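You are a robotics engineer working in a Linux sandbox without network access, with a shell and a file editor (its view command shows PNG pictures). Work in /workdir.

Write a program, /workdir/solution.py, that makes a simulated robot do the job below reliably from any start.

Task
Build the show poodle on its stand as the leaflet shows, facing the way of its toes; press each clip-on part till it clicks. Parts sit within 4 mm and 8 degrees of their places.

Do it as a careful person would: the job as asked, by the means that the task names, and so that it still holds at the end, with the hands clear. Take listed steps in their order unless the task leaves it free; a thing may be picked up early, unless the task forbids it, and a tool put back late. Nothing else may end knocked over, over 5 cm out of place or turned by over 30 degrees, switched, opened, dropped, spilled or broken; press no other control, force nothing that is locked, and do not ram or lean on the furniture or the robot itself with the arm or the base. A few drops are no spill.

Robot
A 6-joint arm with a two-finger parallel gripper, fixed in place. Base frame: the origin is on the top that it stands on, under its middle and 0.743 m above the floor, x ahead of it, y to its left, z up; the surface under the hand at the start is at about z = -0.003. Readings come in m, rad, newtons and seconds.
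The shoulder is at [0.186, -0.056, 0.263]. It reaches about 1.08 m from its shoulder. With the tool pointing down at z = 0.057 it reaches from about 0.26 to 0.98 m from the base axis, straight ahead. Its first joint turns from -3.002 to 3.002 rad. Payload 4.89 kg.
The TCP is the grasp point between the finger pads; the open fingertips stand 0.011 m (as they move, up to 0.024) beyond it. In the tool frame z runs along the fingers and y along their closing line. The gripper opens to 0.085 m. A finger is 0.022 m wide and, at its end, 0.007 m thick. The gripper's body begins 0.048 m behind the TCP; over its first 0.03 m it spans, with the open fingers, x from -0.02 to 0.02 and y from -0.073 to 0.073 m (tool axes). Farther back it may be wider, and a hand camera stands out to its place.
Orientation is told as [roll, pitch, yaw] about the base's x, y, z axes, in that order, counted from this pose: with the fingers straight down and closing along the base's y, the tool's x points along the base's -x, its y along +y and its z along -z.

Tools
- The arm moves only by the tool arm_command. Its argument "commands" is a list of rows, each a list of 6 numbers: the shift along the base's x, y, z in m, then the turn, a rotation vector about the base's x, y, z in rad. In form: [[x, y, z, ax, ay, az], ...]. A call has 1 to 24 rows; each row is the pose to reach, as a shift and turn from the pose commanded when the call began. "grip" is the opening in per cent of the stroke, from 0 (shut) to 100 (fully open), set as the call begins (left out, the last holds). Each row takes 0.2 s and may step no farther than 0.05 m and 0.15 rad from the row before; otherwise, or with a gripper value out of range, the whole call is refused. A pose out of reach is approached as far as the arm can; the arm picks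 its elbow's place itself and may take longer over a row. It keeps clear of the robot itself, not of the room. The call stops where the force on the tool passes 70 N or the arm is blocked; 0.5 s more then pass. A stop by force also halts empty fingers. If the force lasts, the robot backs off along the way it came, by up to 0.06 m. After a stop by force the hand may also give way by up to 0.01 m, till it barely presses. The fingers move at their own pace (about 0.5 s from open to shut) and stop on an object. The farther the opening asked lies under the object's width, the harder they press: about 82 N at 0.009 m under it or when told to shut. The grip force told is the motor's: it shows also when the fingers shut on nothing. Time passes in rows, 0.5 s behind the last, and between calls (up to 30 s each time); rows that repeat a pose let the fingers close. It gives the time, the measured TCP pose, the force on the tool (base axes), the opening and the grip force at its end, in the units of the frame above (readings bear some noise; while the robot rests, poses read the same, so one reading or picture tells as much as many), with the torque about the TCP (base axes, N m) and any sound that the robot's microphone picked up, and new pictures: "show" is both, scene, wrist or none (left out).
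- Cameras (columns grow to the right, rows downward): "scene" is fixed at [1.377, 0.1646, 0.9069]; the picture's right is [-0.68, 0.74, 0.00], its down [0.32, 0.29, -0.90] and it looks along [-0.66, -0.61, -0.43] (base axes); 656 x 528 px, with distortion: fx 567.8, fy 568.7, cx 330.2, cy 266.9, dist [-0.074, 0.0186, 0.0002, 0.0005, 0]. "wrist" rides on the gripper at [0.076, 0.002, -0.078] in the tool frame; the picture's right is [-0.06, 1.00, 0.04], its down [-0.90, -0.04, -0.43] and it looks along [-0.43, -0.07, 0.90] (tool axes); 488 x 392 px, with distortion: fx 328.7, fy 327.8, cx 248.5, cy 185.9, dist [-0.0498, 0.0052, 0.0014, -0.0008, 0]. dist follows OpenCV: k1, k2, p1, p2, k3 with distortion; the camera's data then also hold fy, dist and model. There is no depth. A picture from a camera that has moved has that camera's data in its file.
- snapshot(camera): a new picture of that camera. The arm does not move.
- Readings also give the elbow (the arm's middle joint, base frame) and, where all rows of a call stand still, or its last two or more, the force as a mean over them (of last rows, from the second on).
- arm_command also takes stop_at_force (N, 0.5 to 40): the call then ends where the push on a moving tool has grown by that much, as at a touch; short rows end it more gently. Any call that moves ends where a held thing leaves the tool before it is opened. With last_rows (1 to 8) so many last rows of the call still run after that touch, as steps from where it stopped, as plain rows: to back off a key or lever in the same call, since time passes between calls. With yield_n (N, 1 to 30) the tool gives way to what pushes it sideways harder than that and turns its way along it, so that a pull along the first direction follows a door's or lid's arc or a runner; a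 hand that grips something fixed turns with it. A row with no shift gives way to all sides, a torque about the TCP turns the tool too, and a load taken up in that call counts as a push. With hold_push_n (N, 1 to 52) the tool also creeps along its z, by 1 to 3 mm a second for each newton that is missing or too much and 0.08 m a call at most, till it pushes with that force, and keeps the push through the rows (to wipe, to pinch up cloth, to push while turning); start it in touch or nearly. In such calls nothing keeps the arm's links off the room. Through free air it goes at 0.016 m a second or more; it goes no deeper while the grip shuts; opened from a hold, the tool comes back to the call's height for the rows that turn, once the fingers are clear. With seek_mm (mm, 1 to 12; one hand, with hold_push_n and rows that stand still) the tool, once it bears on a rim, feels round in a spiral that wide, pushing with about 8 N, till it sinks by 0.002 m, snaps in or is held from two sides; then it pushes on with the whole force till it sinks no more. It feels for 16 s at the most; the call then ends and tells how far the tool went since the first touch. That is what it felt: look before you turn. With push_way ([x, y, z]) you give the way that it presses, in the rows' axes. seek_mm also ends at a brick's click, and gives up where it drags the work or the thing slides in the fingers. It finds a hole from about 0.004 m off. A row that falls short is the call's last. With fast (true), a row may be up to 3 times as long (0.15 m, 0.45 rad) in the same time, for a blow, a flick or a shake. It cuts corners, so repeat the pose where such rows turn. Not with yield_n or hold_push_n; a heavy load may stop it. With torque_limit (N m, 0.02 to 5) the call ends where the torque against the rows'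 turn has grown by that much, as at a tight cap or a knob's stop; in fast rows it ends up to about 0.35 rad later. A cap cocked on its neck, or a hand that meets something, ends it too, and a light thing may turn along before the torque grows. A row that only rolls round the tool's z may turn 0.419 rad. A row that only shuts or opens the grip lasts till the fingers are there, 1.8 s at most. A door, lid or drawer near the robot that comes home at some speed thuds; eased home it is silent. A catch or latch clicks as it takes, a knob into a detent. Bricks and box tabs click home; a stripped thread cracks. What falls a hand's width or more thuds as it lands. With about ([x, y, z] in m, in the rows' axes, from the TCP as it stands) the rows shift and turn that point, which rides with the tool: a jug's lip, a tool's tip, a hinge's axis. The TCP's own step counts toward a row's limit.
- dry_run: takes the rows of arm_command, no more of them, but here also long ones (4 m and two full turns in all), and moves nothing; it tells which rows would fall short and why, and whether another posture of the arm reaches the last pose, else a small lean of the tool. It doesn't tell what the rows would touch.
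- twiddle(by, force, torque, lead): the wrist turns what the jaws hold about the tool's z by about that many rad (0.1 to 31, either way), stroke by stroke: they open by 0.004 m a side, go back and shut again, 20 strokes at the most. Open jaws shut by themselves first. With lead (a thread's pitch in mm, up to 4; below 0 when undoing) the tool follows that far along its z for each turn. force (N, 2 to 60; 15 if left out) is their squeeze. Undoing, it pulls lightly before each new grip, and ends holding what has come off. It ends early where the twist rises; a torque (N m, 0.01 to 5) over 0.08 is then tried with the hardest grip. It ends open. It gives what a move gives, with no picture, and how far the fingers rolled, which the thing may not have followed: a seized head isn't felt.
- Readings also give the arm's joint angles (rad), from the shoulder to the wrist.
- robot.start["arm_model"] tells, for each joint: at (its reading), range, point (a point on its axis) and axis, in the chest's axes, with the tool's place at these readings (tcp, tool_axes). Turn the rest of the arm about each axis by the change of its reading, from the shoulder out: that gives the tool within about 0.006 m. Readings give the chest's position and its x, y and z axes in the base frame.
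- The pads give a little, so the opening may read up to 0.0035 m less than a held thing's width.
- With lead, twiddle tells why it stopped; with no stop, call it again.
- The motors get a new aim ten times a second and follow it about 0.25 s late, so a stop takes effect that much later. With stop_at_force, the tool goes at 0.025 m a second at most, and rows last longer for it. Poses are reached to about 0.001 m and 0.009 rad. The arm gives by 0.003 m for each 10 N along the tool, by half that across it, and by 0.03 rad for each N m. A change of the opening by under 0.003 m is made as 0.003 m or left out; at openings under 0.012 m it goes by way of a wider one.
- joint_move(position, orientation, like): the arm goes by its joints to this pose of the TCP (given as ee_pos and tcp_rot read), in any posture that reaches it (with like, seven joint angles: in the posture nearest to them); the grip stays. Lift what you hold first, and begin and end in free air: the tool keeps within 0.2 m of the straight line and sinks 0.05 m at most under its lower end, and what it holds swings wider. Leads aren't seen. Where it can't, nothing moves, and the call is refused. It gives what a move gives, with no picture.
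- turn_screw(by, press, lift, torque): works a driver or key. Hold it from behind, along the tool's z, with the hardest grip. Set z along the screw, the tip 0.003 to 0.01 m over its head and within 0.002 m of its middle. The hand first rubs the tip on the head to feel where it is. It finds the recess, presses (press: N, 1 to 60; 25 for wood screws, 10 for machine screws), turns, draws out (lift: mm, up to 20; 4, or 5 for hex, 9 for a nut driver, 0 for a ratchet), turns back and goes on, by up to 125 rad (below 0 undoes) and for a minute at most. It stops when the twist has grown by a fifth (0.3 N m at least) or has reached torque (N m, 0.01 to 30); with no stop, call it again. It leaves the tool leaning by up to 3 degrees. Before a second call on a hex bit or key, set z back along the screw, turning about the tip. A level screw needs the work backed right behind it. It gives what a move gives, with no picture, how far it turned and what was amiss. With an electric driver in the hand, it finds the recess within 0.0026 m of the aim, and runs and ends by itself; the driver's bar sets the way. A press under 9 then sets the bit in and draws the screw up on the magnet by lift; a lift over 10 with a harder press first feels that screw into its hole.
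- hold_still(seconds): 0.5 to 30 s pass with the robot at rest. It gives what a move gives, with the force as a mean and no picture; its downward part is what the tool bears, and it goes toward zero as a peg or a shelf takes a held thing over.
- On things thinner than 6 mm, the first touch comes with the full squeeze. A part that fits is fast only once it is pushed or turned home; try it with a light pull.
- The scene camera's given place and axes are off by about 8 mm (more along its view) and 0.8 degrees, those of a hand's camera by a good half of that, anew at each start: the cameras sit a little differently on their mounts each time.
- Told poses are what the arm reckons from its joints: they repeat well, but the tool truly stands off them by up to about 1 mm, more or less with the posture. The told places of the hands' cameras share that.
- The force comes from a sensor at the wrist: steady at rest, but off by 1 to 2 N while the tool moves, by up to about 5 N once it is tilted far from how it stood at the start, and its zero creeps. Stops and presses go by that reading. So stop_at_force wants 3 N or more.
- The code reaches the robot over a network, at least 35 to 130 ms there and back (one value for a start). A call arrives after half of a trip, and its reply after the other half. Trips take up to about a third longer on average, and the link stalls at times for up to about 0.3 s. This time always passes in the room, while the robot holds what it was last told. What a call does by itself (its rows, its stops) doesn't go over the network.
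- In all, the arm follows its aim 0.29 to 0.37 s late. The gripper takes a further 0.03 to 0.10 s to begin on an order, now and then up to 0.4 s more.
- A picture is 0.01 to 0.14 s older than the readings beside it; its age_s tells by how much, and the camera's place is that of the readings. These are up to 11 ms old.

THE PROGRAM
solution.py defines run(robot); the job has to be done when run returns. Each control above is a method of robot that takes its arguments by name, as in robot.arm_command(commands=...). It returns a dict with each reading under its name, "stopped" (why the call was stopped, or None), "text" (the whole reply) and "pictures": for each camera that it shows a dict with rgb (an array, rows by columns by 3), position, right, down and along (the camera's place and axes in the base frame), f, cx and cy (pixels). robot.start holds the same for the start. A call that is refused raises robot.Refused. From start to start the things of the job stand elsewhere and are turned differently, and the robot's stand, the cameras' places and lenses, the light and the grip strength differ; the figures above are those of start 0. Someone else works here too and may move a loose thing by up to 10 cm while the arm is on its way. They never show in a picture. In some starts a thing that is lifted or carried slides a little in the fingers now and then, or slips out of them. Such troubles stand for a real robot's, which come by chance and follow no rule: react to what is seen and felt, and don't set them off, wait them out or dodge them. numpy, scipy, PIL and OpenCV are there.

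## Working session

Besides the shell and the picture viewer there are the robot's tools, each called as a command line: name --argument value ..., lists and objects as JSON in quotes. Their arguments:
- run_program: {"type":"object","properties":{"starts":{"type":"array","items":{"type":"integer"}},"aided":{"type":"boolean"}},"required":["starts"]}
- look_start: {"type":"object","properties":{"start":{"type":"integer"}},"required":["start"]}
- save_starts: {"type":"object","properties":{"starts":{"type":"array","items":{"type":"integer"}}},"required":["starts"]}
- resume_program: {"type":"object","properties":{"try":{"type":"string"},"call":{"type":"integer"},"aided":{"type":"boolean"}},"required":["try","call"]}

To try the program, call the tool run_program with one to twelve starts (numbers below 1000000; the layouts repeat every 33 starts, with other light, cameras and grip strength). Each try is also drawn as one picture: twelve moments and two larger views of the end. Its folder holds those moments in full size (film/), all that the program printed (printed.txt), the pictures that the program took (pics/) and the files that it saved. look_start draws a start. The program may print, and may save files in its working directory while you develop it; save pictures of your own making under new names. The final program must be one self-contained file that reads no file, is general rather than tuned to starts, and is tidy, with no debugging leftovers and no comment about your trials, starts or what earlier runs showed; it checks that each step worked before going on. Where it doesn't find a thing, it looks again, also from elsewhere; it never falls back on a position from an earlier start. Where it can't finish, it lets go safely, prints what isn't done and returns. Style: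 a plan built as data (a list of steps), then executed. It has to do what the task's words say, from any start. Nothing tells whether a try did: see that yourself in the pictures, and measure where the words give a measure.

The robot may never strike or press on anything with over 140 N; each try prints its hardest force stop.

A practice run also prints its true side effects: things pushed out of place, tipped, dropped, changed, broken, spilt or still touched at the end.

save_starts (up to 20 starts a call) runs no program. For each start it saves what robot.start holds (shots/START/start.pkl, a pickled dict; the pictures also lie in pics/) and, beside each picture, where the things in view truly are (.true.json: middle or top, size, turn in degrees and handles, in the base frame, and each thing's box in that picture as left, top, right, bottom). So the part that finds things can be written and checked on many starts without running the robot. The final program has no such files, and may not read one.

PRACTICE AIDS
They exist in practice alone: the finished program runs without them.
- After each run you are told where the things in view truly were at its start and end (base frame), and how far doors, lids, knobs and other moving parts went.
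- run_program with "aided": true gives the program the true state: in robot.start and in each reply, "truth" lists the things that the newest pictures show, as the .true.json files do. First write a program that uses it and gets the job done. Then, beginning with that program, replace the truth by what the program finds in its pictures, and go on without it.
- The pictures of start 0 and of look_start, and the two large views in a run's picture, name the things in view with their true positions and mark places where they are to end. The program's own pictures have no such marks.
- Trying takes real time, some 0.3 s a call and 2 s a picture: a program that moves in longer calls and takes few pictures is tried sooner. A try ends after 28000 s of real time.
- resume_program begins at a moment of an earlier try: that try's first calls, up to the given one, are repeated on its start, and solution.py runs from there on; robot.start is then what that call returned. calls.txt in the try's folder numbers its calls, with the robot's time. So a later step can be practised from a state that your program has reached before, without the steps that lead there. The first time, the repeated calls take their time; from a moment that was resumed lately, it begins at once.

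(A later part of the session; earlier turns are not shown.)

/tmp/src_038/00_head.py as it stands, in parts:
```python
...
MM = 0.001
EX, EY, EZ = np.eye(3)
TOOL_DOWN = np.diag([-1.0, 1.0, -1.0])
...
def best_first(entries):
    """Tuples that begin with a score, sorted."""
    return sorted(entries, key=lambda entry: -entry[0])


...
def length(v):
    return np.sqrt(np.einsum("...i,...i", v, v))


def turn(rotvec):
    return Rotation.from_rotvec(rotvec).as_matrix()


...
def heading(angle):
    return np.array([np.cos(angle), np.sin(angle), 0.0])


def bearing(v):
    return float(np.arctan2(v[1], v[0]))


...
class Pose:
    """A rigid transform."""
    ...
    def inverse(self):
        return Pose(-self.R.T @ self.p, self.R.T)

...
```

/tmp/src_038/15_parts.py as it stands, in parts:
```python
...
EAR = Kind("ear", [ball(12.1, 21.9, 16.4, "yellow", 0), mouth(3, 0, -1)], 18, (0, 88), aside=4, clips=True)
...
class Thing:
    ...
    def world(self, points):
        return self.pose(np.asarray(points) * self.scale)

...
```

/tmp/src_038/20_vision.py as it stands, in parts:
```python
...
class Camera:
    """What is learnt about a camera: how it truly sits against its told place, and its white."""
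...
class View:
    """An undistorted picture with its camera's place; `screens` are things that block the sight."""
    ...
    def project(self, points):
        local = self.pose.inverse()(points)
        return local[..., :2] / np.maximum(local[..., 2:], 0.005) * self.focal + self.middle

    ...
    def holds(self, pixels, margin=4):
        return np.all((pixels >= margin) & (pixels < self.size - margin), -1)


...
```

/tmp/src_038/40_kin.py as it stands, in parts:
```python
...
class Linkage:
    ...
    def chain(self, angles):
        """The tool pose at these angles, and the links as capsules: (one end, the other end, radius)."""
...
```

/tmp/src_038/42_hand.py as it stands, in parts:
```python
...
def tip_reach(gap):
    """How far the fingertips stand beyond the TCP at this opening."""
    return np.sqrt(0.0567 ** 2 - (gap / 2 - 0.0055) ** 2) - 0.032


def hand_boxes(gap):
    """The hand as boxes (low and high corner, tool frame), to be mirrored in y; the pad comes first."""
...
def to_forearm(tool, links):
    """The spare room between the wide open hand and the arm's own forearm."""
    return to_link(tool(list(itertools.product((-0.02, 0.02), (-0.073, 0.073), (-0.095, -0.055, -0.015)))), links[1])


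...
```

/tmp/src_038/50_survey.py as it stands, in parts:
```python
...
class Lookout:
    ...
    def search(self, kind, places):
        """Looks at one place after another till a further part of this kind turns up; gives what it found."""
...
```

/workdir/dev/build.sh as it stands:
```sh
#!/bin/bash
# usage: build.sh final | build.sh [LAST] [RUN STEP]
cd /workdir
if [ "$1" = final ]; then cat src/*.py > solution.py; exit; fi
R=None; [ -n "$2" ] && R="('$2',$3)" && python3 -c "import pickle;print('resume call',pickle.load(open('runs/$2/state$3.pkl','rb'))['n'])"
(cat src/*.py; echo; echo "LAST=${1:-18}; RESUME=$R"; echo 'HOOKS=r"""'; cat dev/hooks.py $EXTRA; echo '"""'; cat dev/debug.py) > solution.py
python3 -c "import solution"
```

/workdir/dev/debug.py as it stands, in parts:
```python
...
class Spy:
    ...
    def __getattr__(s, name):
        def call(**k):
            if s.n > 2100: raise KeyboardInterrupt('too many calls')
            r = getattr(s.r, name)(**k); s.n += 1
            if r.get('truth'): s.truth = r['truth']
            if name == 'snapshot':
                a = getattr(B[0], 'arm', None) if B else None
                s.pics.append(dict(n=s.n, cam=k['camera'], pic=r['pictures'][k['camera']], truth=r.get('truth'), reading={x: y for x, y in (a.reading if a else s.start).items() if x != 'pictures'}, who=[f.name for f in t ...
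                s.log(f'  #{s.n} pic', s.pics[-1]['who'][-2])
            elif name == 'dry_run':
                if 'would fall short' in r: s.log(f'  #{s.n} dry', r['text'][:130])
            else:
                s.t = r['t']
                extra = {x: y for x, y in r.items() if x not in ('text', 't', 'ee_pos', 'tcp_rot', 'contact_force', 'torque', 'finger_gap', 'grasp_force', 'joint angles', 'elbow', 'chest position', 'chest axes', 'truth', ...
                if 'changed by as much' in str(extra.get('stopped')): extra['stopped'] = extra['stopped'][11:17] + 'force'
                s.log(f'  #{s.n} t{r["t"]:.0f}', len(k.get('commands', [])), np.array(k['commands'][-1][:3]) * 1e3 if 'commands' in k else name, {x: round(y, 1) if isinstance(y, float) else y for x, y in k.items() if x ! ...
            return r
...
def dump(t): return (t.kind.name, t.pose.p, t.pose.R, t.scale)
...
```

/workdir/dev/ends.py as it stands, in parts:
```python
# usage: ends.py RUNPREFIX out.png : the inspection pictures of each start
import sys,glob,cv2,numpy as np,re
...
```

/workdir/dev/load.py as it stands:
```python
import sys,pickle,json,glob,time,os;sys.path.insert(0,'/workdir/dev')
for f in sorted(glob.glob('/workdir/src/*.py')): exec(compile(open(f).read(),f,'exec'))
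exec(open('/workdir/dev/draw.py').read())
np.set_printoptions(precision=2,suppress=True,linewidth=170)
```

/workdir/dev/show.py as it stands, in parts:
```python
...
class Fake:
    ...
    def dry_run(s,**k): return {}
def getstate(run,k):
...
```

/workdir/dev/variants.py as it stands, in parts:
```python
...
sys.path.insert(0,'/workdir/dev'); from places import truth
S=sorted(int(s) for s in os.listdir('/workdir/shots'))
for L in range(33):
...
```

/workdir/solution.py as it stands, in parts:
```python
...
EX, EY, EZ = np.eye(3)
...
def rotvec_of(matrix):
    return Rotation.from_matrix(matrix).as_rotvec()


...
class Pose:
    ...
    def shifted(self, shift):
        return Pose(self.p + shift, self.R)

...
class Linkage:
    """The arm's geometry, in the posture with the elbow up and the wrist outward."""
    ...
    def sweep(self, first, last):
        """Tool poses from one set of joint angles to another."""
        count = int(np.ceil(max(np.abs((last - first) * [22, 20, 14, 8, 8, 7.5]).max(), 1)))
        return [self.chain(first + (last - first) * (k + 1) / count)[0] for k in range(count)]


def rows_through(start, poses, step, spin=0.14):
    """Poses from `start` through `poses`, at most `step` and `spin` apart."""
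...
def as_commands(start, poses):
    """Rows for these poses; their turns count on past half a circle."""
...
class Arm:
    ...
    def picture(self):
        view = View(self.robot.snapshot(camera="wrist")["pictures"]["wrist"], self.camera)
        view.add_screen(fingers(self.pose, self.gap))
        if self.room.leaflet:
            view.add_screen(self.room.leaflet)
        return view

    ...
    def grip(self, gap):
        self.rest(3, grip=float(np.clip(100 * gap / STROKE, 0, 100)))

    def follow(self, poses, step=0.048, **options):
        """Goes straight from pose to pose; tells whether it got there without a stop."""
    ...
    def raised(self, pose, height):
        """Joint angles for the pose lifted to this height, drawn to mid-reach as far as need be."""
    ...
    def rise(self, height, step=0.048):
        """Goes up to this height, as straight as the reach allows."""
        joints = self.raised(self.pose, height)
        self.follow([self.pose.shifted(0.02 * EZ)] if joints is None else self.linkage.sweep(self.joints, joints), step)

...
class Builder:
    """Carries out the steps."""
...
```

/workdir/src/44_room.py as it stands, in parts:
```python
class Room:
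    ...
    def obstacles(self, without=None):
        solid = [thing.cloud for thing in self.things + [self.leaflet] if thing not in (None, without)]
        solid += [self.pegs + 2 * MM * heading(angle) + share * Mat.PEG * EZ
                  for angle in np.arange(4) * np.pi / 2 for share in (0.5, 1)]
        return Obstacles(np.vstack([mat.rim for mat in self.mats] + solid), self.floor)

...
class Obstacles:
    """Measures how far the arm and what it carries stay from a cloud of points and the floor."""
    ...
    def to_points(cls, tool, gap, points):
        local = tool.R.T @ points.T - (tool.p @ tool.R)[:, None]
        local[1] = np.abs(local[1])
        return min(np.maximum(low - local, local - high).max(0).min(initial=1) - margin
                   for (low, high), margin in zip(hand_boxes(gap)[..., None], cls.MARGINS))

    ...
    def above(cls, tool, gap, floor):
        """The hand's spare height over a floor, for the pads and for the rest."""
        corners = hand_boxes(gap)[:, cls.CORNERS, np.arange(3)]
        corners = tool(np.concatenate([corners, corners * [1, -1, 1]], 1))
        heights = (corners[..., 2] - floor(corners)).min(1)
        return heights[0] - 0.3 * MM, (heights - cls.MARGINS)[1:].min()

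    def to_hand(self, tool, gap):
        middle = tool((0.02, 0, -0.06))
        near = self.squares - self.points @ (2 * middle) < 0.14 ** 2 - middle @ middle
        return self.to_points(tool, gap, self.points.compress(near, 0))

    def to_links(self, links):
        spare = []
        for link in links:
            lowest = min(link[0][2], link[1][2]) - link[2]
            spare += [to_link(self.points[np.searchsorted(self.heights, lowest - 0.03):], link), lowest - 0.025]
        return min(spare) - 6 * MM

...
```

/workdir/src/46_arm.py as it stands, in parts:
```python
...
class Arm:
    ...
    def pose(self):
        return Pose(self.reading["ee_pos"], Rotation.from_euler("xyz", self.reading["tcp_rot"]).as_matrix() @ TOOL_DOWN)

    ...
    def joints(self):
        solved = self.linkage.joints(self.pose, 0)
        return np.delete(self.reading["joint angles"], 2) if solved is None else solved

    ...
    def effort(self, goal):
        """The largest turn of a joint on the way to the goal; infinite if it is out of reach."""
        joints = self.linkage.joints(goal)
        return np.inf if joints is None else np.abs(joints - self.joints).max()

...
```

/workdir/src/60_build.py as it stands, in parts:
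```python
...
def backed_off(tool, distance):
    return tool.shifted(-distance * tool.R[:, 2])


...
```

```bash
cd /workdir && cat > /tmp/a.py <<'E'
__name__='x'; exec(open('/workdir/dev/show.py').read())
np.set_printoptions(precision=2)
b=getstate('037_start1010','end'); arm=b.arm; r=b.room
t=[t for t in r.loose if t.kind is EAR][0]; LR=r.leaflet.pose.R
ob=r.obstacles(t)
plate=np.array([(x,-.215,z) for x in np.arange(-.12,.151,.003) for z in np.linspace(.067,.1,8)]+[(.15,y,z) for y in np.arange(-.215,0,.003) for z in np.linspace(.067,.1,8)])
ALL={}
for name,dy,gap,h in (('behind',0.03,0,0.003),('top',0.005,0,.018),('grasp',0.003,0.036,0.0),('grasp near',-0.004,0.036,0.003)):
  res=[]
  place=t.centre+LR@np.array([0.45*dy,0.88*dy,h])
  for lean in np.arange(0.3,1.3,.1):
    for az in np.arange(72)*np.pi/36:
      if (LR.T@turn(lean*heading(az))@-EZ)[1]<0.5*np.sin(lean): continue
      for yaw in np.arange(36)*np.pi/18:
        tool=backed_off(Pose(place,turn(lean*heading(az))@turn(yaw*EZ)@TOOL_DOWN),tip_reach(gap))
        j=arm.linkage.joints(tool,0.03)
        if j is None: continue
        links=arm.linkage.chain(j)[1]
        pads,rest=ob.above(tool,gap,ob.floor)
        if pads<0: continue
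        c=min(ob.to_hand(tool,gap),ob.to_links(links),4*to_forearm(tool,links),rest)
        p=ob.to_points(tool,gap,plate)
        res.append((min(c,p),lean,LR.T@tool.R[:,2],LR.T@tool.R[:,0],c,p,tool.p,tool.R,gap))
  print(name,len(res)); ALL[name]=[x for x in res if x[0]>-0.004]
  for lean in np.arange(0.3,1.3,.1):
    q=[x for x in res if x[1]==lean]
    if q: x=max(q,key=lambda x:x[0]); print('  lean %.1f c %.1f plate %.1f'%(lean,x[4]*1e3,x[5]*1e3),x[2],x[3],sum(y[0]>0 for y in q))
pickle.dump(ALL,open('/workdir/dev/l20.pkl','wb'))
E
python3 /tmp/a.py
```

```text
behind 4819
  lean 0.3 c -20.7 plate -16.5 [ 0.11  0.27 -0.96] [-0.44 -0.85 -0.29] 0
  lean 0.4 c -10.7 plate -12.2 [ 0.05  0.39 -0.92] [ 0.99 -0.13  0.  ] 0
  lean 0.5 c -11.9 plate -12.9 [ 0.02  0.48 -0.88] [0.97 0.19 0.12] 0
  lean 0.6 c -10.6 plate -9.3 [ 0.02  0.56 -0.83] [0.73 0.56 0.4 ] 0
  lean 0.7 c -12.4 plate -9.3 [ 0.02  0.64 -0.76] [0.73 0.51 0.46] 0
  lean 0.8 c -12.4 plate -10.0 [ 0.03  0.72 -0.7 ] [0.6  0.55 0.59] 0
  lean 0.9 c -12.8 plate -10.0 [ 0.03  0.78 -0.62] [0.59 0.49 0.64] 0
  lean 1.0 c -12.4 plate -12.3 [ 0.03  0.84 -0.54] [0.59 0.42 0.69] 0
  lean 1.1 c -11.6 plate -8.1 [-0.04  0.89 -0.45] [0.32 0.44 0.84] 0
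  lean 1.2 c -10.3 plate -8.1 [-0.13  0.92 -0.36] [0.04 0.37 0.93] 0
top 5474
  lean 0.3 c -14.1 plate 1.9 [ 0.01  0.3  -0.96] [ 0.99 -0.12 -0.03] 0
  lean 0.4 c -10.3 plate -5.9 [-0.02  0.39 -0.92] [ 0.99 -0.11 -0.07] 0
  lean 0.5 c -5.1 plate -8.5 [-0.07  0.47 -0.88] [ 1.    0.06 -0.04] 0
  lean 0.6 c -5.3 plate -3.6 [-0.08  0.56 -0.83] [-0.85 -0.47 -0.24] 0
  lean 0.7 c -6.5 plate -3.7 [-0.03  0.64 -0.76] [0.85 0.42 0.32] 0
  lean 0.8 c -2.6 plate -3.2 [-0.1   0.71 -0.7 ] [-0.98 -0.2  -0.06] 0
  lean 0.9 c -0.4 plate -0.7 [-0.04  0.78 -0.62] [-0.93 -0.26 -0.27] 0
  lean 1.0 c -3.2 plate 3.6 [-0.04  0.84 -0.54] [-1.   -0.05  0.  ] 0
  lean 1.1 c -8.3 plate -5.3 [-0.04  0.89 -0.45] [-0.78  0.25  0.57] 0
  lean 1.2 c -9.6 plate -10.6 [-0.21  0.91 -0.36] [0.42 0.42 0.81] 0
grasp 1564
  lean 0.3 c -16.5 plate -12.8 [ 0.01  0.3  -0.96] [ 0.99 -0.12 -0.03] 0
  lean 0.4 c -15.1 plate -12.6 [-0.02  0.39 -0.92] [0.98 0.21 0.07] 0
  lean 0.5 c -12.8 plate -15.2 [-0.07  0.47 -0.88] [ 0.67 -0.63 -0.39] 0
  lean 0.6 c -16.7 plate -18.4 [-0.08  0.56 -0.83] [-0.36  0.75  0.55] 0
  lean 0.7 c -17.4 plate -18.0 [-0.09  0.64 -0.76] [-0.36  0.7   0.62] 0
  lean 0.8 c -18.6 plate -17.5 [-0.1   0.71 -0.7 ] [ 0.01 -0.7  -0.71] 0
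  lean 0.9 c -16.1 plate -16.9 [-0.11  0.78 -0.62] [-0.17  0.6   0.78] 0
  lean 1.0 c -16.1 plate -15.8 [-0.11  0.83 -0.54] [0.01 0.55 0.84] 0
  lean 1.1 c -3.0 plate -14.7 [-0.35  0.82 -0.45] [-0.18  0.42  0.89] 0
  lean 1.2 c -13.7 plate -12.7 [-0.36  0.86 -0.36] [-0.14  0.33  0.93] 0
grasp near 2539
  lean 0.3 c -15.6 plate -11.6 [-0.01  0.3  -0.96] [ 0.99 -0.12 -0.05] 0
  lean 0.4 c -12.9 plate -2.7 [-0.05  0.39 -0.92] [-0.74 -0.63 -0.22] 0
  lean 0.5 c -10.1 plate -8.7 [-0.11  0.47 -0.88] [-0.75 -0.62 -0.24] 0
  lean 0.6 c -13.4 plate -11.6 [-0.08  0.56 -0.83] [ 0.66 -0.59 -0.46] 0
  lean 0.7 c -15.2 plate -15.1 [-0.14  0.63 -0.76] [-0.34 -0.76 -0.56] 0
  lean 0.8 c -14.1 plate -17.3 [-0.16  0.7  -0.7 ] [-0.48  0.56  0.67] 0
  lean 0.9 c -17.8 plate -13.7 [-0.11  0.78 -0.62] [-0.34  0.56  0.76] 0
  lean 1.0 c -10.5 plate -15.5 [-0.26  0.8  -0.54] [0.09 0.58 0.81] 0
  lean 1.1 c -5.5 plate -12.7 [-0.35  0.82 -0.45] [-0.01  0.48  0.88] 0
  lean 1.2 c -10.7 plate -2.9 [-0.28  0.89 -0.36] [-0.03  0.37  0.93] 0
```

```bash
cd /workdir && sed -i 's/ALL\[name\]=\[x for x in res if x\[0\]>-0.004\]/ALL[name]=[x for x in res if x[4]>-0.013 and x[5]>-0.008]/' /tmp/a.py && python3 /tmp/a.py >/dev/null && python3 -c "
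import pickle;A=pickle.load(open('dev/l20.pkl','rb'));print({k:len(v) for k,v in A.items()})" && cat src/*.py > solution.py && cat >> solution.py <<'E'


def run(robot):
    import pickle
    b = Builder(robot); arm = b.arm
    A = pickle.load(open('/workdir/dev/l20.pkl', 'rb')); out = []
    for name, L in A.items():
        L = sorted(L, key=lambda x: -x[4] - x[5])[:110]
        for x in L:
            tool = Pose(x[6], x[7]); back = backed_off(tool, 0.12)
            j = arm.linkage.joints(back, 0)
            if j is None: continue
            poses = arm.linkage.sweep(arm.joints, j)
            poses = [poses[k] for k in np.unique(np.linspace(0, len(poses) - 1, 12).round().astype(int))] + rows_through(back, [tool], 0.0101)
            r = robot.dry_run(commands=as_commands(arm.pose, poses))
            out.append((name, x, r['text']))
    pickle.dump(out, open('dry.pkl', 'wb'))
E
```

```text
{'behind': 1, 'top': 192, 'grasp': 0, 'grasp near': 8}
```

run_program --starts '[1010]' --aided true

```text
start 1010: the program ran to its end; ended at 5 s after 114 calls; force stops 0; side effects: none; picture: runs/044_start1010/film.png
truly, at the start (base frame, m): poodle stand middle [0.253, -0.53, 0.039], turned 80.0 degrees; ankle cuff middle [0.199, -0.824, 0.02], turned 73.0 degrees; ankle cuff middle [0.247, -0.954, 0.012], turned 33.0 degrees; ankle cuff middle [0.291, -0.375, 0.02], turned -68.0 degrees; ankle cuff middle [0.292, -0.691, 0.02], turned -14.0 degrees; poodle body middle [0.367, -0.814, 0.065], turned 107.0 degrees; poodle neck middle [0.305, -0.268, 0.028], turned 66.0 degrees; mane ring middle [0.292, -0.21, 0.017], turned -62.0 degrees; model collar middle [0.271, -0.309, 0.012], turned 157.0 degrees; foreleg middle [0.159, -0.677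, 0.016], turned -114.0 degrees; foreleg middle [-0.018, -0.824, 0.008], turned -105.0 degrees; hind leg middle [0.126, -0.869, 0.02], turned 86.0 degrees; hind leg middle [0.184, -0.751, 0.02], turned -84.0 degrees; poodle head middle [0.388, -0.276, 0.032], turned -52.0 degrees; poodle ear middle [0.061, -0.269, 0.01], turned 139.0 degrees; poodle ear middle [0.409, -0.198, 0.018], turned -117.0 degrees
truly, at the end (base frame, m): poodle stand middle [0.253, -0.53, 0.039], turned 80.0 degrees; ankle cuff middle [0.199, -0.824, 0.02], turned 73.0 degrees; ankle cuff middle [0.247, -0.954, 0.012], turned 33.0 degrees; ankle cuff middle [0.291, -0.375, 0.02], turned -68.0 degrees; ankle cuff middle [0.292, -0.691, 0.02], turned -14.0 degrees; poodle body middle [0.367, -0.814, 0.065], turned 107.0 degrees; poodle neck middle [0.305, -0.268, 0.028], turned 66.0 degrees; mane ring middle [0.292, -0.21, 0.017], turned -62.0 degrees; model collar middle [0.271, -0.309, 0.012], turned 157.0 degrees; foreleg middle [0.159, -0.677, 0.016], turned -114.0 degrees; foreleg middle [-0.018, -0.824, 0.008], turned -105.0 degrees; hind leg middle [0.126, -0.869, 0.02], turned 86.0 degrees; hind leg middle [0.184, -0.751, 0.02], turned -84.0 degrees; poodle head middle [0.388, -0.276, 0.032], turned -52.0 degrees; poodle ear middle [0.061, -0.269, 0.01], turned 139.0 degrees; poodle ear middle [0.409, -0.198, 0.018], turned -117.0 degrees
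```

```bash
cd /workdir && dev/build.sh final; python3 - <<'E'
import pickle,re,numpy as np
np.set_printoptions(precision=2,suppress=True)
D=pickle.load(open('runs/044_start1010/dry.pkl','rb'))
print(len(D),sum('fall short' not in d[2] for d in D)); print(D[0][2][:400])
for n,x,t in sorted(D,key=lambda d:-d[1][5])[::2]:
    m=re.search(r'\(row (\d+): (.*?); short by ([\d.]+)',t)
    print(n,'lean %.1f c %.1f plate %.1f'%(x[1],x[4]*1e3,x[5]*1e3),x[2],x[3],(m[1],m[2][-12:],m[3]) if m else t[:20])
E
```

```text
113 113
every row is in reach
top lean 1.0 c -11.9 plate 17.5 [ 0.11  0.83 -0.54] [-0.99  0.03 -0.15] every row is in reac
top lean 1.1 c -12.5 plate 15.1 [ 0.11  0.88 -0.45] [-0.89 -0.12 -0.45] every row is in reac
top lean 1.1 c -12.6 plate 14.8 [ 0.11  0.88 -0.45] [-0.99  0.13 -0.  ] every row is in reac
top lean 0.9 c -10.3 plate 13.2 [ 0.1   0.78 -0.62] [-0.96 -0.09 -0.27] every row is in reac
top lean 1.1 c -12.7 plate 11.8 [ 0.03  0.89 -0.45] [-1.   -0.   -0.08] every row is in reac
top lean 1.0 c -4.9 plate 10.9 [ 0.03  0.84 -0.54] [-1.   -0.01 -0.07] every row is in reac
top lean 0.9 c -7.0 plate 9.6 [ 0.03  0.78 -0.62] [-1.   -0.02 -0.07] every row is in reac
top lean 1.0 c -12.0 plate 9.5 [ 0.11  0.83 -0.54] [-0.97  0.22  0.15] every row is in reac
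top lean 0.8 c -10.4 plate 8.7 [ 0.03  0.72 -0.7 ] [-1.   -0.02 -0.06] every row is in reac
top lean 1.1 c -11.5 plate 7.0 [ 0.03  0.89 -0.45] [-0.83 -0.23 -0.51] every row is in reac
top lean 1.1 c -12.7 plate 7.0 [ 0.03  0.89 -0.45] [-0.99  0.08  0.08] every row is in reac
top lean 0.9 c -9.2 plate 6.8 [ 0.03  0.78 -0.62] [-0.99  0.09  0.07] every row is in reac
top lean 1.0 c -11.8 plate 6.0 [ 0.25  0.8  -0.54] [ 0.97 -0.2   0.15] every row is in reac
top lean 1.0 c -10.6 plate 6.0 [ 0.25  0.8  -0.54] [ 0.96 -0.3  -0.  ] every row is in reac
top lean 1.1 c -12.7 plate 4.8 [ 0.19  0.87 -0.45] [ 0.97 -0.25 -0.08] every row is in reac
top lean 1.0 c -12.2 plate 4.2 [ 0.11  0.83 -0.54] [-0.91  0.3   0.29] every row is in reac
top lean 1.0 c -5.2 plate 4.0 [-0.04  0.84 -0.54] [-0.98 -0.14 -0.15] every row is in reac
top lean 1.0 c -11.7 plate 4.0 [ 0.03  0.84 -0.54] [-0.83 -0.28 -0.48] every row is in reac
top lean 1.0 c -3.2 plate 3.6 [-0.04  0.84 -0.54] [-1.   -0.05  0.  ] every row is in reac
top lean 0.5 c -11.3 plate 3.4 [-0.02  0.48 -0.88] [-0.84 -0.48 -0.24] every row is in reac
top lean 0.9 c -3.5 plate 3.2 [-0.04  0.78 -0.62] [-1.   -0.05  0.  ] every row is in reac
top lean 0.6 c -10.6 plate 2.7 [ 0.02  0.56 -0.83] [0.84 0.44 0.32] every row is in reac
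top lean 0.7 c -12.3 plate 2.7 [-0.03  0.64 -0.76] [-1.   -0.05  0.  ] every row is in reac
top lean 1.0 c -5.6 plate 2.4 [ 0.03  0.84 -0.54] [-0.96  0.18  0.22] every row is in reac
top lean 1.0 c -8.5 plate 1.9 [ 0.11  0.83 -0.54] [ 0.91 -0.3  -0.29] every row is in reac
top lean 1.0 c -5.4 plate 1.4 [-0.04  0.84 -0.54] [-0.93 -0.23 -0.29] every row is in reac
top lean 0.5 c -10.2 plate 1.1 [-0.07  0.47 -0.88] [0.85 0.49 0.2 ] every row is in reac
grasp near lean 1.2 c -12.4 plate 0.8 [-0.21  0.91 -0.36] [0.09 0.39 0.92] every row is in reac
top lean 0.7 c -10.0 plate 0.3 [ 0.02  0.64 -0.76] [0.84 0.41 0.37] every row is in reac
top lean 0.7 c -11.5 plate 0.1 [ 0.08  0.64 -0.76] [0.91 0.27 0.32] every row is in reac
top lean 1.0 c -6.9 plate -0.5 [ 0.18  0.82 -0.54] [ 0.98 -0.16  0.07] every row is in reac
top lean 0.6 c -8.0 plate -0.6 [-0.03  0.56 -0.83] [0.84 0.45 0.28] every row is in reac
top lean 0.9 c -0.4 plate -0.7 [-0.04  0.78 -0.62] [-0.93 -0.26 -0.27] every row is in reac
top lean 1.1 c -10.9 plate -0.8 [ 0.03  0.89 -0.45] [ 0.81 -0.29 -0.51] every row is in reac
top lean 0.6 c -10.5 plate -1.2 [-0.03  0.56 -0.83] [-0.74 -0.57 -0.36] every row is in reac
top lean 1.0 c -6.1 plate -1.2 [ 0.03  0.84 -0.54] [-0.9   0.26  0.36] every row is in reac
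top lean 1.0 c -4.4 plate -2.0 [-0.11  0.83 -0.54] [-0.98 -0.18 -0.07] every row is in reac
top lean 0.9 c -8.9 plate -2.5 [ 0.1   0.78 -0.62] [ 0.91 -0.33 -0.27] every row is in reac
top lean 0.9 c -9.4 plate -2.7 [ 0.17  0.77 -0.62] [ 0.98 -0.05  0.2 ] every row is in reac
grasp near lean 1.2 c -10.7 plate -2.9 [-0.28  0.89 -0.36] [-0.03  0.37  0.93] every row is in reac
top lean 0.8 c -5.2 plate -3.2 [-0.1   0.71 -0.7 ] [-1.   -0.08  0.06] every row is in reac
top lean 1.0 c -5.2 plate -3.3 [ 0.11  0.83 -0.54] [ 0.97 -0.22 -0.15] every row is in reac
top lean 0.6 c -7.8 plate -3.6 [-0.08  0.56 -0.83] [-0.75 -0.58 -0.32] every row is in reac
top lean 0.9 c 0.2 plate -3.7 [-0.11  0.78 -0.62] [-0.99 -0.08  0.07] every row is in reac
top lean 1.0 c -5.5 plate -3.9 [-0.11  0.83 -0.54] [-0.94 -0.27 -0.22] every row is in reac
top lean 1.0 c -4.4 plate -4.2 [-0.11  0.83 -0.54] [-0.99 -0.09  0.07] every row is in reac
top lean 1.0 c -3.7 plate -4.6 [-0.04  0.84 -0.54] [ 0.88 -0.23 -0.42] every row is in reac
grasp near lean 0.5 c -12.0 plate -5.0 [-0.07  0.47 -0.88] [0.74 0.61 0.27] every row is in reac
grasp near lean 1.2 c -11.9 plate -5.3 [-0.21  0.91 -0.36] [-0.08  0.35  0.93] every row is in reac
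top lean 1.0 c -5.5 plate -5.8 [ 0.03  0.84 -0.54] [ 0.96 -0.18 -0.22] every row is in reac
top lean 1.0 c -4.7 plate -6.1 [-0.11  0.83 -0.54] [-0.87 -0.35 -0.36] every row is in reac
top lean 1.0 c -3.7 plate -6.2 [-0.04  0.84 -0.54] [-0.88  0.23  0.42] every row is in reac
top lean 1.0 c -3.2 plate -6.6 [ 0.11  0.83 -0.54] [ 0.99 -0.13  0.  ] every row is in reac
top lean 1.0 c -5.4 plate -6.6 [ 0.11  0.83 -0.54] [0.96 0.07 0.29] every row is in reac
top lean 0.7 c -2.6 plate -7.3 [-0.09  0.64 -0.76] [0.85 0.44 0.27] every row is in reac
grasp near lean 0.5 c -10.1 plate -7.7 [-0.11  0.47 -0.88] [0.75 0.62 0.24] every row is in reac
top lean 0.9 c -3.5 plate -7.9 [-0.04  0.78 -0.62] [ 0.88 -0.27 -0.39] every row is in reac
```

```bash
cd /workdir && cat > dev/handpics.py <<'E'
__name__='x'; exec(open('/workdir/dev/show.py').read())
C=[]
for s in os.listdir('/workdir/shots'):
    st=pickle.load(open(f'/workdir/shots/{s}/start.pkl','rb')); p=st['pictures']['scene']
    tool=Pose(st['ee_pos'],Rotation.from_euler('xyz',st['tcp_rot']).as_matrix()@TOOL_DOWN); c=tool((0,0,-.13))
    v=View(p,Camera()); px=v.project(c[None])
    if v.holds(px,60)[0]: C.append((p['f']/length(c-p['position']),int(s),v,tool,np.degrees(bearing(tool.inverse()(p['position'])))))
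C=best_first(C); seen=set(); ims=[]
for k,s,v,tool,az in C:
    if s%33 in seen: continue
    seen.add(s%33); c=v.project(tool((0,0,-.14))[None])[0]; z=520/(0.37*k)
    M=np.array([[z,0,190-z*c[0]],[0,z,260-z*c[1]]]); im=cv2.warpAffine((255*(v.rgb.clip(0,255)/255)**.55)[...,::-1].astype(np.uint8),M,(380,520),flags=cv2.INTER_CUBIC)
    for box in hand_boxes(.085):
        for side in (1,-1):
            P=v.project(tool(list(itertools.product(*(box*[1,side,1]).T))))@M[:,:2].T+M[:,2]
            cv2.polylines(im,[cv2.convexHull(P.astype(np.int32))],True,(0,255,0),1)
    cv2.putText(im,f'{s} az{az:.0f} {k:.0f}',(3,14),0,.5,(0,0,255)); ims.append(im)
    if len(ims)==8: break
cv2.imwrite('/tmp/o.png',np.vstack([np.hstack(ims[:4]),np.hstack(ims[4:])]))
E
python3 dev/handpics.py
```

```text
(no output)
```

View /tmp/o.png

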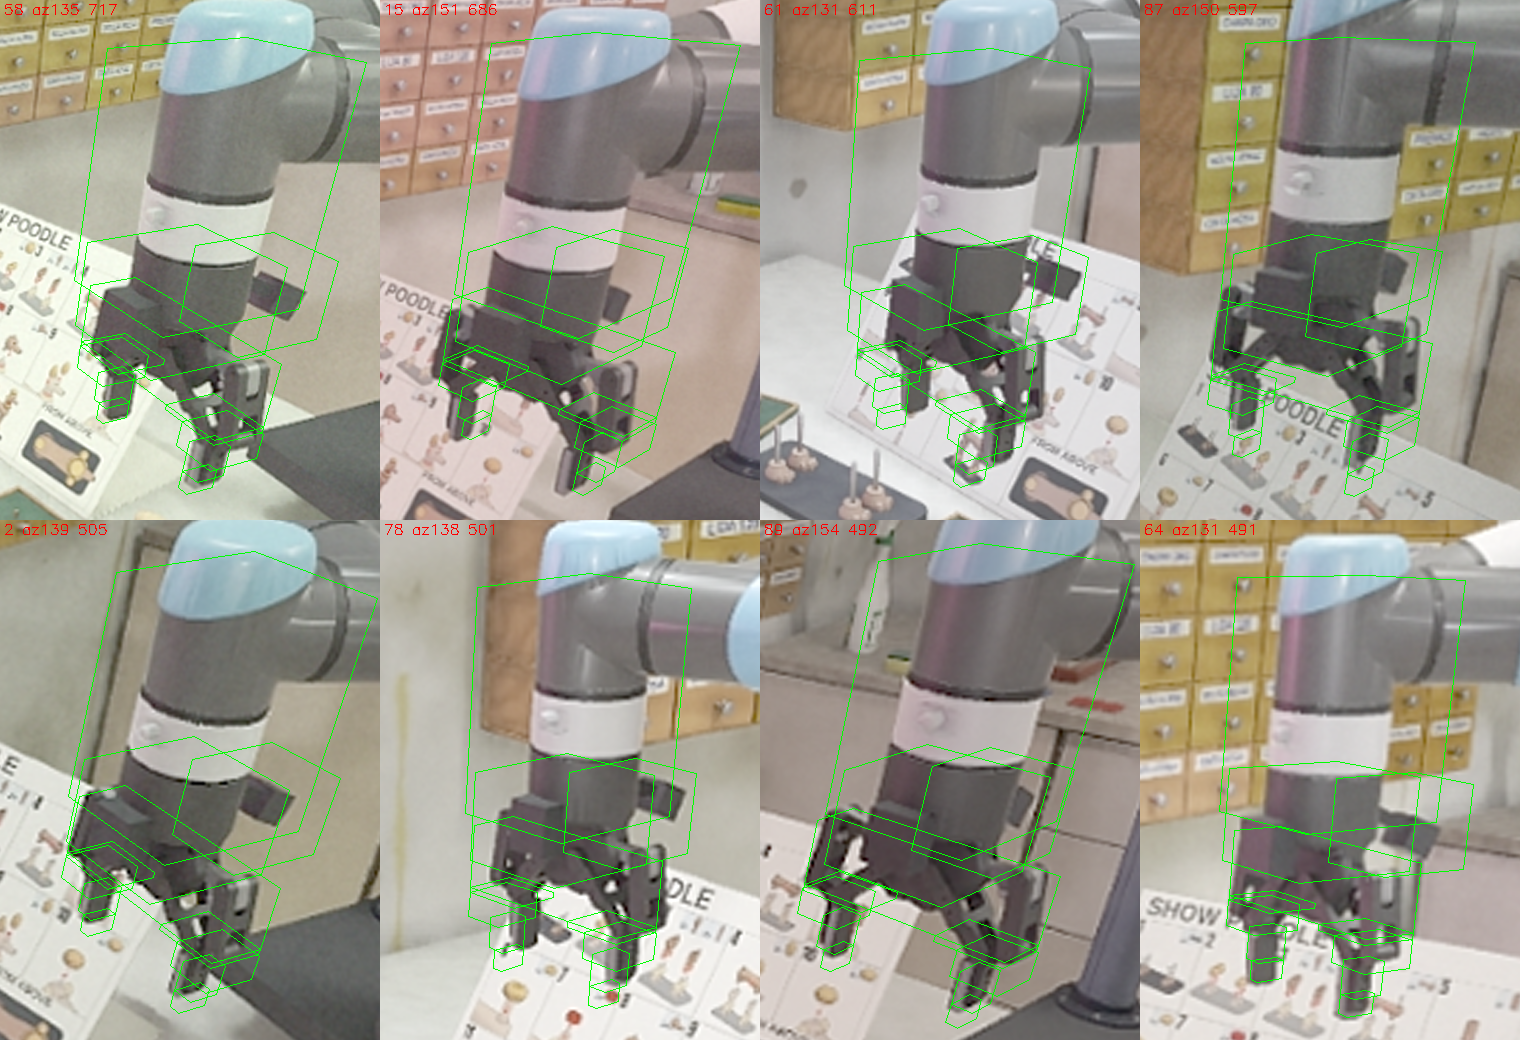

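```bash
cd /workdir && cat > /tmp/a.py <<'E'
__name__='x'; exec(open('/workdir/dev/show.py').read())
np.set_printoptions(precision=2)
b=getstate('037_start1010','end'); arm=b.arm; r=b.room
t=[t for t in r.loose if t.kind is EAR][0]; LR=r.leaflet.pose.R
edge=r.leaflet.world([(x,.004+s*.151,s*.262) for s in np.linspace(0,1,100) for x in (.211,.2,.19,.18,.16,.14)])
plate=np.array([(x,-.215,z) for x in np.arange(-.12,.151,.003) for z in np.linspace(.067,.1,8)]+[(.15,y,z) for y in np.arange(-.215,0,.003) for z in np.linspace(.067,.1,8)])
def true(tool,gap,P):
    L=tool.inverse()(P); L[:,1]=abs(L[:,1]); B=list(hand_boxes(gap)[:3])+[MM*np.array(x) for x in ([(-15,-67,-92),(15,67,-60)],[(-20,-55,-92),(20,55,-35)],[(-52,-19,-122),(0,19,-85)],[(30,-22,-130),(95,22,-76)],[(-50,-6,-165),(0,6,-150)])]
    d=[length(np.maximum(np.maximum(lo-L,L-hi),0)).min() for lo,hi in B]
    d.append(np.hypot(np.maximum(length(L[:,:2])-.04,0),np.maximum(L[:,2]+.085,0)).min()); return min(d),int(np.argmin(d))
for name,dy,gap,h in (('grasp',0.002,0.036,0.0),('grasp near',-0.004,0.036,0.0)):
  res=[]
  place=t.centre+LR@np.array([0.45*dy,0.88*dy,h])
  for lean in np.arange(0.1,1.3,.1):
    for az in np.arange(72)*np.pi/36:
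      if (LR.T@turn(lean*heading(az))@-EZ)[1]<0.3*np.sin(lean): continue
      for yaw in np.arange(36)*np.pi/18:
        tool=backed_off(Pose(place,turn(lean*heading(az))@turn(yaw*EZ)@TOOL_DOWN),tip_reach(gap)-.002)
        if abs(tool.R[:,1]@t.axis)>.55: continue
        j=arm.linkage.joints(tool)
        if j is None: continue
        if Obstacles.above(tool,gap,r.floor)[0]<-0.001: continue
        c,p=true(tool,gap,edge),true(tool,gap,plate)
        res.append((min(c[0],p[0]),lean,LR.T@tool.R[:,2],LR.T@tool.R[:,1],c,p,tool.R[:,1]@t.axis,j,to_forearm(tool,arm.linkage.chain(j)[1]),arm.effort(backed_off(tool,.035))))
  print(name,len(res))
  for lean in np.arange(0.1,1.3,.1):
    q=[x for x in res if x[1]==lean]
    if q: x=max(q,key=lambda x:x[0]); print('  lean %.1f sheet %.1f(%d) plate %.1f(%d)'%(lean,x[4][0]*1e3,x[4][1],x[5][0]*1e3,x[5][1]),x[2],x[3],'skew %.2f'%x[6],x[7],'%.3f %.1f'%x[8:])
E
python3 /tmp/a.py
```

```text
grasp 1126
  lean 0.2 sheet 1.7(8) plate 2.7(3) [ 0.09  0.18 -0.98] [ 0.89 -0.46 -0.  ] skew -0.00 [-1.9   0.33  2.72  2.98  1.76 -1.2 ] 0.132 1.4
  lean 0.3 sheet 7.2(5) plate 6.2(3) [ 0.04  0.29 -0.96] [ 0.8  -0.58 -0.15] skew 0.14 [-1.79  0.39  2.73  3.08  1.87 -0.91] 0.138 1.5
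  lean 0.4 sheet 9.4(8) plate 8.5(3) [ 0.05  0.39 -0.92] [ 0.8  -0.57 -0.19] skew 0.11 [-1.7   0.41  2.68  3.01  1.96 -0.81] 0.124 1.5
  lean 0.5 sheet 3.4(4) plate 10.7(3) [ 0.06  0.48 -0.88] [ 0.8  -0.54 -0.24] skew 0.09 [-1.63  0.44  2.64  2.93  2.05 -0.72] 0.111 1.4
  lean 0.6 sheet 0.0(4) plate 45.1(2) [ 0.54  0.17 -0.83] [-0.5   0.85 -0.15] skew -0.54 [-1.87  0.43  2.37  2.24  1.79  2.55] 0.126 4.0
  lean 0.7 sheet 0.0(3) plate 48.9(2) [ 0.59  0.25 -0.76] [-0.5   0.86 -0.11] skew -0.54 [-1.82  0.49  2.3   2.13  1.84  2.64] 0.117 4.0
  lean 0.8 sheet 0.0(3) plate 52.2(2) [ 0.63  0.33 -0.7 ] [-0.52  0.85 -0.06] skew -0.53 [-1.77  0.54  2.24  2.03  1.89  2.72] 0.106 4.1
  lean 0.9 sheet 0.0(3) plate 56.2(2) [ 0.69  0.37 -0.62] [-0.51  0.86 -0.07] skew -0.53 [-1.75  0.6   2.16  1.92  1.91  2.77] 0.102 4.2
  lean 1.0 sheet 0.0(3) plate 60.2(2) [ 0.74  0.39 -0.54] [-0.51  0.86 -0.07] skew -0.54 [-1.74  0.67  2.09  1.81  1.93  2.81] 0.098 4.2
  lean 1.1 sheet 0.0(3) plate 61.0(0) [ 0.79  0.42 -0.45] [-0.5   0.86 -0.08] skew -0.54 [-1.72  0.73  2.03  1.69  1.94  2.86] 0.095 4.3
  lean 1.2 sheet 0.0(3) plate 61.8(0) [ 0.78  0.5  -0.36] [-0.54  0.84  0.  ] skew -0.50 [-1.68  0.8   1.97  1.6   1.99  2.97] 0.084 4.4
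grasp near 1152
  lean 0.2 sheet 2.0(8) plate 4.9(3) [ 0.08  0.18 -0.98] [-0.89  0.46  0.02] skew 0.00 [-1.87  0.34  2.72  3.    1.76  1.97] 0.133 3.4
  lean 0.3 sheet 7.9(8) plate 9.9(3) [ 0.04  0.29 -0.96] [ 0.8  -0.58 -0.15] skew 0.14 [-1.77  0.39  2.71  3.05  1.87 -0.89] 0.137 1.5
  lean 0.4 sheet 8.7(5) plate 9.9(6) [ 0.01  0.39 -0.92] [ 0.68 -0.68 -0.28] skew 0.26 [-1.68  0.43  2.69  3.06  1.97 -0.62] 0.112 1.5
  lean 0.5 sheet 0.0(4) plate 44.7(2) [ 0.46  0.15 -0.88] [-0.51  0.85 -0.12] skew -0.53 [-1.88  0.39  2.43  2.35  1.76  2.53] 0.130 3.9
  lean 0.6 sheet 0.0(3) plate 48.7(2) [ 0.54  0.17 -0.83] [-0.5   0.85 -0.15] skew -0.54 [-1.86  0.44  2.36  2.23  1.78  2.57] 0.126 4.0
  lean 0.7 sheet 0.0(3) plate 52.5(2) [ 0.59  0.25 -0.76] [-0.5   0.86 -0.11] skew -0.54 [-1.81  0.49  2.29  2.12  1.83  2.65] 0.117 4.0
  lean 0.8 sheet 0.0(3) plate 55.8(2) [ 0.63  0.33 -0.7 ] [-0.52  0.85 -0.06] skew -0.53 [-1.75  0.55  2.22  2.02  1.89  2.73] 0.107 4.1
  lean 0.9 sheet 0.0(3) plate 59.8(2) [ 0.69  0.37 -0.62] [-0.51  0.86 -0.07] skew -0.53 [-1.74  0.61  2.15  1.91  1.9   2.78] 0.103 4.2
  lean 1.0 sheet 0.0(3) plate 63.4(0) [ 0.74  0.39 -0.54] [-0.51  0.86 -0.07] skew -0.54 [-1.72  0.67  2.08  1.79  1.92  2.82] 0.099 4.2
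  lean 1.1 sheet 0.5(3) plate 5.1(3) [-0.12  0.88 -0.45] [ 0.99  0.1  -0.08] skew -0.54 [-1.25  0.72  2.44  2.51  2.53 -0.73] 0.074 1.3
  lean 1.2 sheet 0.0(3) plate 64.2(0) [ 0.78  0.5  -0.36] [-0.54  0.84  0.  ] skew -0.50 [-1.67  0.8   1.96  1.59  1.98  2.97] 0.085 4.4
```

```bash
cd /workdir && tail -n +60 dev/debug.py | cut -c1-220; cat src/*.py > solution.py && cat >> solution.py <<'E'


def run(robot):
    np.set_printoptions(precision=4, suppress=True)
    b = Builder(robot); arm = b.arm; b.room.bench = -0.0058
    c = np.array([0.627, -0.919, 0.0088]); out = bearing(c - arm.linkage.base)
    R = turn(out * EZ) @ turn(-0.9 * EY) @ TOOL_DOWN @ turn((np.pi - 0.04) * EZ)
    tool = Pose(c - R @ (0.004, 0, tip_reach(.035) - 0.002), R); ready = backed_off(tool, 0.04)
    print(arm.linkage.joints(ready, 0), Obstacles.above(tool, .035, b.room.floor))
    arm.rise(0.4); arm.follow(arm.linkage.sweep(arm.joints, arm.raised(ready, 0.4))); arm.grip(0.048)
    arm.follow(arm.linkage.sweep(arm.joints, arm.raised(ready, 0.15))); arm.follow([ready], 0.02)
    for d in (0.012, 0.009, 0.007, 0.005, 0.003, 0.0):
        g = backed_off(tool, d); print(d, robot.dry_run(commands=as_commands(arm.pose, [g]))['text'][:150])
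        ok = arm.follow([g], 0.004); print('  ', ok, arm.reading['stopped'], tool.inverse()(arm.pose.p), rotvec_of(arm.pose.R @ R.T), arm.reading['joint angles'][3], arm.force)
    arm.picture(); arm.grip(0.024); print(arm.gap, arm.reading['grasp_force'], arm.force); arm.picture()
    arm.follow([arm.pose.shifted(0.016 * EZ)], 0.006); print(arm.gap, arm.reading['grasp_force']); arm.rise(0.08); arm.picture(); print(arm.gap, arm.reading['grasp_force'])
E
python3 - <<'E'
import sys; sys.path.insert(0,'/workdir')
from solution import *
import pickle
L=Linkage(pickle.load(open('shots/40/start.pkl','rb')))
c = np.array([0.627, -0.919, 0.0088]); out = bearing(c - L.base)
for r in (-.2,-.1,-.04,0,.04,.1,.2):
    R = turn(out * EZ) @ turn(-0.9 * EY) @ TOOL_DOWN @ turn((np.pi +r) * EZ)
    tool = Pose(c - R @ (0.004, 0, tip_reach(.035) - 0.002), R); print(r,R[2,0],L.joints(backed_off(tool, 0.04),0))
E
```

```text
        m = Mat.__new__(Mat); m.pose, m.half = Pose(p, R), h; r.mats.append(m)
    r.leaflet = Thing(Kind('leaflet', [Piece(s['leaf'][0] / MM, 'steel')]), Pose(*s['leaf'][1:]))
    r.built, r.loose = [undump(d) for d in s['built']], [undump(d) for d in s['loose']]
    b.arm.camera.correction, b.arm.camera.white = Pose(*s['cam'][:2]), s['cam'][2]
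real_run = run
def run(robot):
    s = pickle.load(open(f'/workdir/runs/{RESUME[0]}/state{RESUME[1]}.pkl', 'rb')) if RESUME else None
    spy = Spy(robot, {**s['start'], **{x: y for x, y in s['reading'].items()}} if s else None, s['n'] if s else 0)
    wrap(Builder, '__init__', lambda self, r: B.append(self))
    first = RESUME[1] if RESUME else 0
    all_steps = list(PLAN)
    _sv = Lookout.survey
    Lookout.survey = (lambda self, w: load_state(B[0], s)) if s else (lambda self, w: _sv(self, [x.kind for x in all_steps]))
    def pre(self, step):
        k = all_steps.index(step); save_state(self, k); L(f'STEP {k} {step.kind.name} call {spy.n} t {spy.t:.0f} cpu {time.process_time():.0f}')
    wrap(Builder, 'carry_out', pre)
    _co = Builder.carry_out
    Builder.carry_out = lambda self, step: _co(self, step) if first <= PLAN.index(step) < LAST else None
    if s: Builder.make_room = lambda self, steps: None
    if LAST < 18: Builder.inspect = lambda self: ['cut short']
    wrap(Builder, 'inspect', lambda self: (save_state(self, 18), L(f'STEP 18 inspect call {spy.n}')), lambda self, c, r: [L('   f', t.kind.name, self.room.built[0].local(t.pose.p) * 1e3, 'tilt %.1f' % tilt(t), terr(t)) f
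    def bark(*a): raise KeyboardInterrupt('cpu watchdog')
    try:
        import signal; signal.signal(signal.SIGVTALRM, bark); signal.setitimer(signal.ITIMER_VIRTUAL, 1100)
    except Exception as e: L('no watchdog', e)
    try:
        real_run(spy)
    except BaseException:
        L(traceback.format_exc()); print(traceback.format_exc()[-500:])
    finally:
        try: save_state(B[0], 'end')
        except Exception: L(traceback.format_exc())
        L(f'END call {spy.n} t {spy.t:.0f} cpu {time.process_time():.0f}')
        pickle.dump((spy.pics, FITS), open('log.pkl', 'wb'))
-0.2 0.7677125236495632 [-1.17922778  1.47158418  0.60200925  2.96723087  1.44474398  2.84086022]
-0.1 0.7794135378537098 [-1.17876425  1.47155494  0.60221746  2.96744659  1.44510524  2.94115296]
-0.04 0.7827003316501957 [-1.17848123  1.47155167  0.60226713  2.96751537  1.44532582  3.0013317 ]
0 0.7833269096274833 [-1.17829113  1.47155544  0.60226875  2.96753578  1.44547398  3.04145174]
0.04 0.7827003316501955 None
0.1 0.7794135378537096 None
0.2 0.7677125236495632 [-1.17733527  1.4716453   0.60190011  2.96733222  1.44621901 -3.04113002]
```

run_program --starts '[3010]' --aided true

```text
start 3010: the program ran to its end; ended at 31 s after 25 calls; force stops 0; side effects: poodle cuff1 is still touched; picture: runs/045_start3010/film.png
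truly, at the start (base frame, m): poodle stand middle [0.5, -0.442, 0.036], turned -154.0 degrees; ankle cuff middle [0.512, -0.843, 0.017], turned 150.0 degrees; ankle cuff middle [0.627, -0.919, 0.009], turned -149.0 degrees; ankle cuff middle [0.527, -0.719, 0.017], turned -21.0 degrees; ankle cuff middle [0.526, -0.654, 0.017], turned 38.0 degrees; poodle body middle [0.634, -0.7, 0.062], turned -68.0 degrees; poodle neck middle [0.637, -0.13, 0.016], turned 179.0 degrees; mane ring middle [0.557, -0.128, 0.014], turned -60.0 degrees; model collar middle [0.602, -0.238, 0.008], turned -132.0 degrees; foreleg middle [0.463, -0.699, 0.013], turned 42.0 degrees; foreleg middle [0.441, -0.74, 0.013], turned 35.0 degrees; hind leg middle [0.281, -0.812, 0.009], turned -136.0 degrees; hind leg middle [0.281, -0.878, 0.009], turned 163.0 degrees; poodle head middle [0.502, -0.29, 0.029], turned -147.0 degrees; poodle ear middle [0.23, -0.193, 0.006], turned -125.0 degrees; poodle ear middle [0.378, -0.285, 0.022], turned 170.0 degrees
truly, at the end (base frame, m): poodle stand middle [0.5, -0.442, 0.036], turned -154.0 degrees; ankle cuff middle [0.512, -0.843, 0.017], turned 150.0 degrees; ankle cuff middle [0.627, -0.92, 0.069], turned -149.0 degrees; ankle cuff middle [0.527, -0.719, 0.017], turned -21.0 degrees; ankle cuff middle [0.526, -0.654, 0.017], turned 38.0 degrees; poodle body middle [0.634, -0.7, 0.062], turned -68.0 degrees; poodle neck middle [0.637, -0.13, 0.016], turned 179.0 degrees; mane ring middle [0.557, -0.128, 0.014], turned -60.0 degrees; model collar middle [0.602, -0.238, 0.008], turned -132.0 degrees; foreleg middle [0.463, -0.699, 0.013], turned 42.0 degrees; foreleg middle [0.441, -0.74, 0.013], turned 35.0 degrees; hind leg middle [0.281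, -0.812, 0.009], turned -136.0 degrees; hind leg middle [0.281, -0.878, 0.009], turned 163.0 degrees; poodle head middle [0.502, -0.29, 0.029], turned -147.0 degrees; poodle ear middle [0.23, -0.193, 0.006], turned -125.0 degrees; poodle ear middle [0.378, -0.285, 0.022], turned 170.0 degrees
[-1.1785  1.4702  0.604   2.968   1.4453  3.0013] (np.float64(0.0005174946887605714), np.float64(0.007832085915151013))
0.012 every row is in reach
   True None [-0.0004 -0.0002 -0.0128] [-0.0019 -0.0008 -0.0013] 0.351 [-0.5 -0.6 -0.2]
0.009 every row is in reach
   True None [ 0.0002  0.0003 -0.0085] [0.0036 0.0069 0.0068] 0.288 [-0.3 -0.3 -0.2]
0.007 every row is in reach
   True None [-0.0003 -0.0003 -0.0071] [-0.0019 -0.0008 -0.0013] 0.272 [-0.7  0.   0.5]
0.005 every row is in reach
   True None [-0.0002  0.0006 -0.0046] [-0.0019 -0.0008 -0.0013] 0.223 [-0.3 -0.7  0.1]
0.003 every row is in reach
   True None [ 0.0001 -0.0003 -0.003 ] [-0.0002  0.0003 -0.0013] 0.183 [-0.3 -0.5 -0.2]
0.0 every row is in reach
   True None [-0.0001  0.     -0.0005] [-0.0002  0.0003 -0.0013] 0.11 [-0.5 -0.3  0.2]
0.03 43.9 [-0.4  0.1  2.5]
0.03 43.9
0.03 43.4
```

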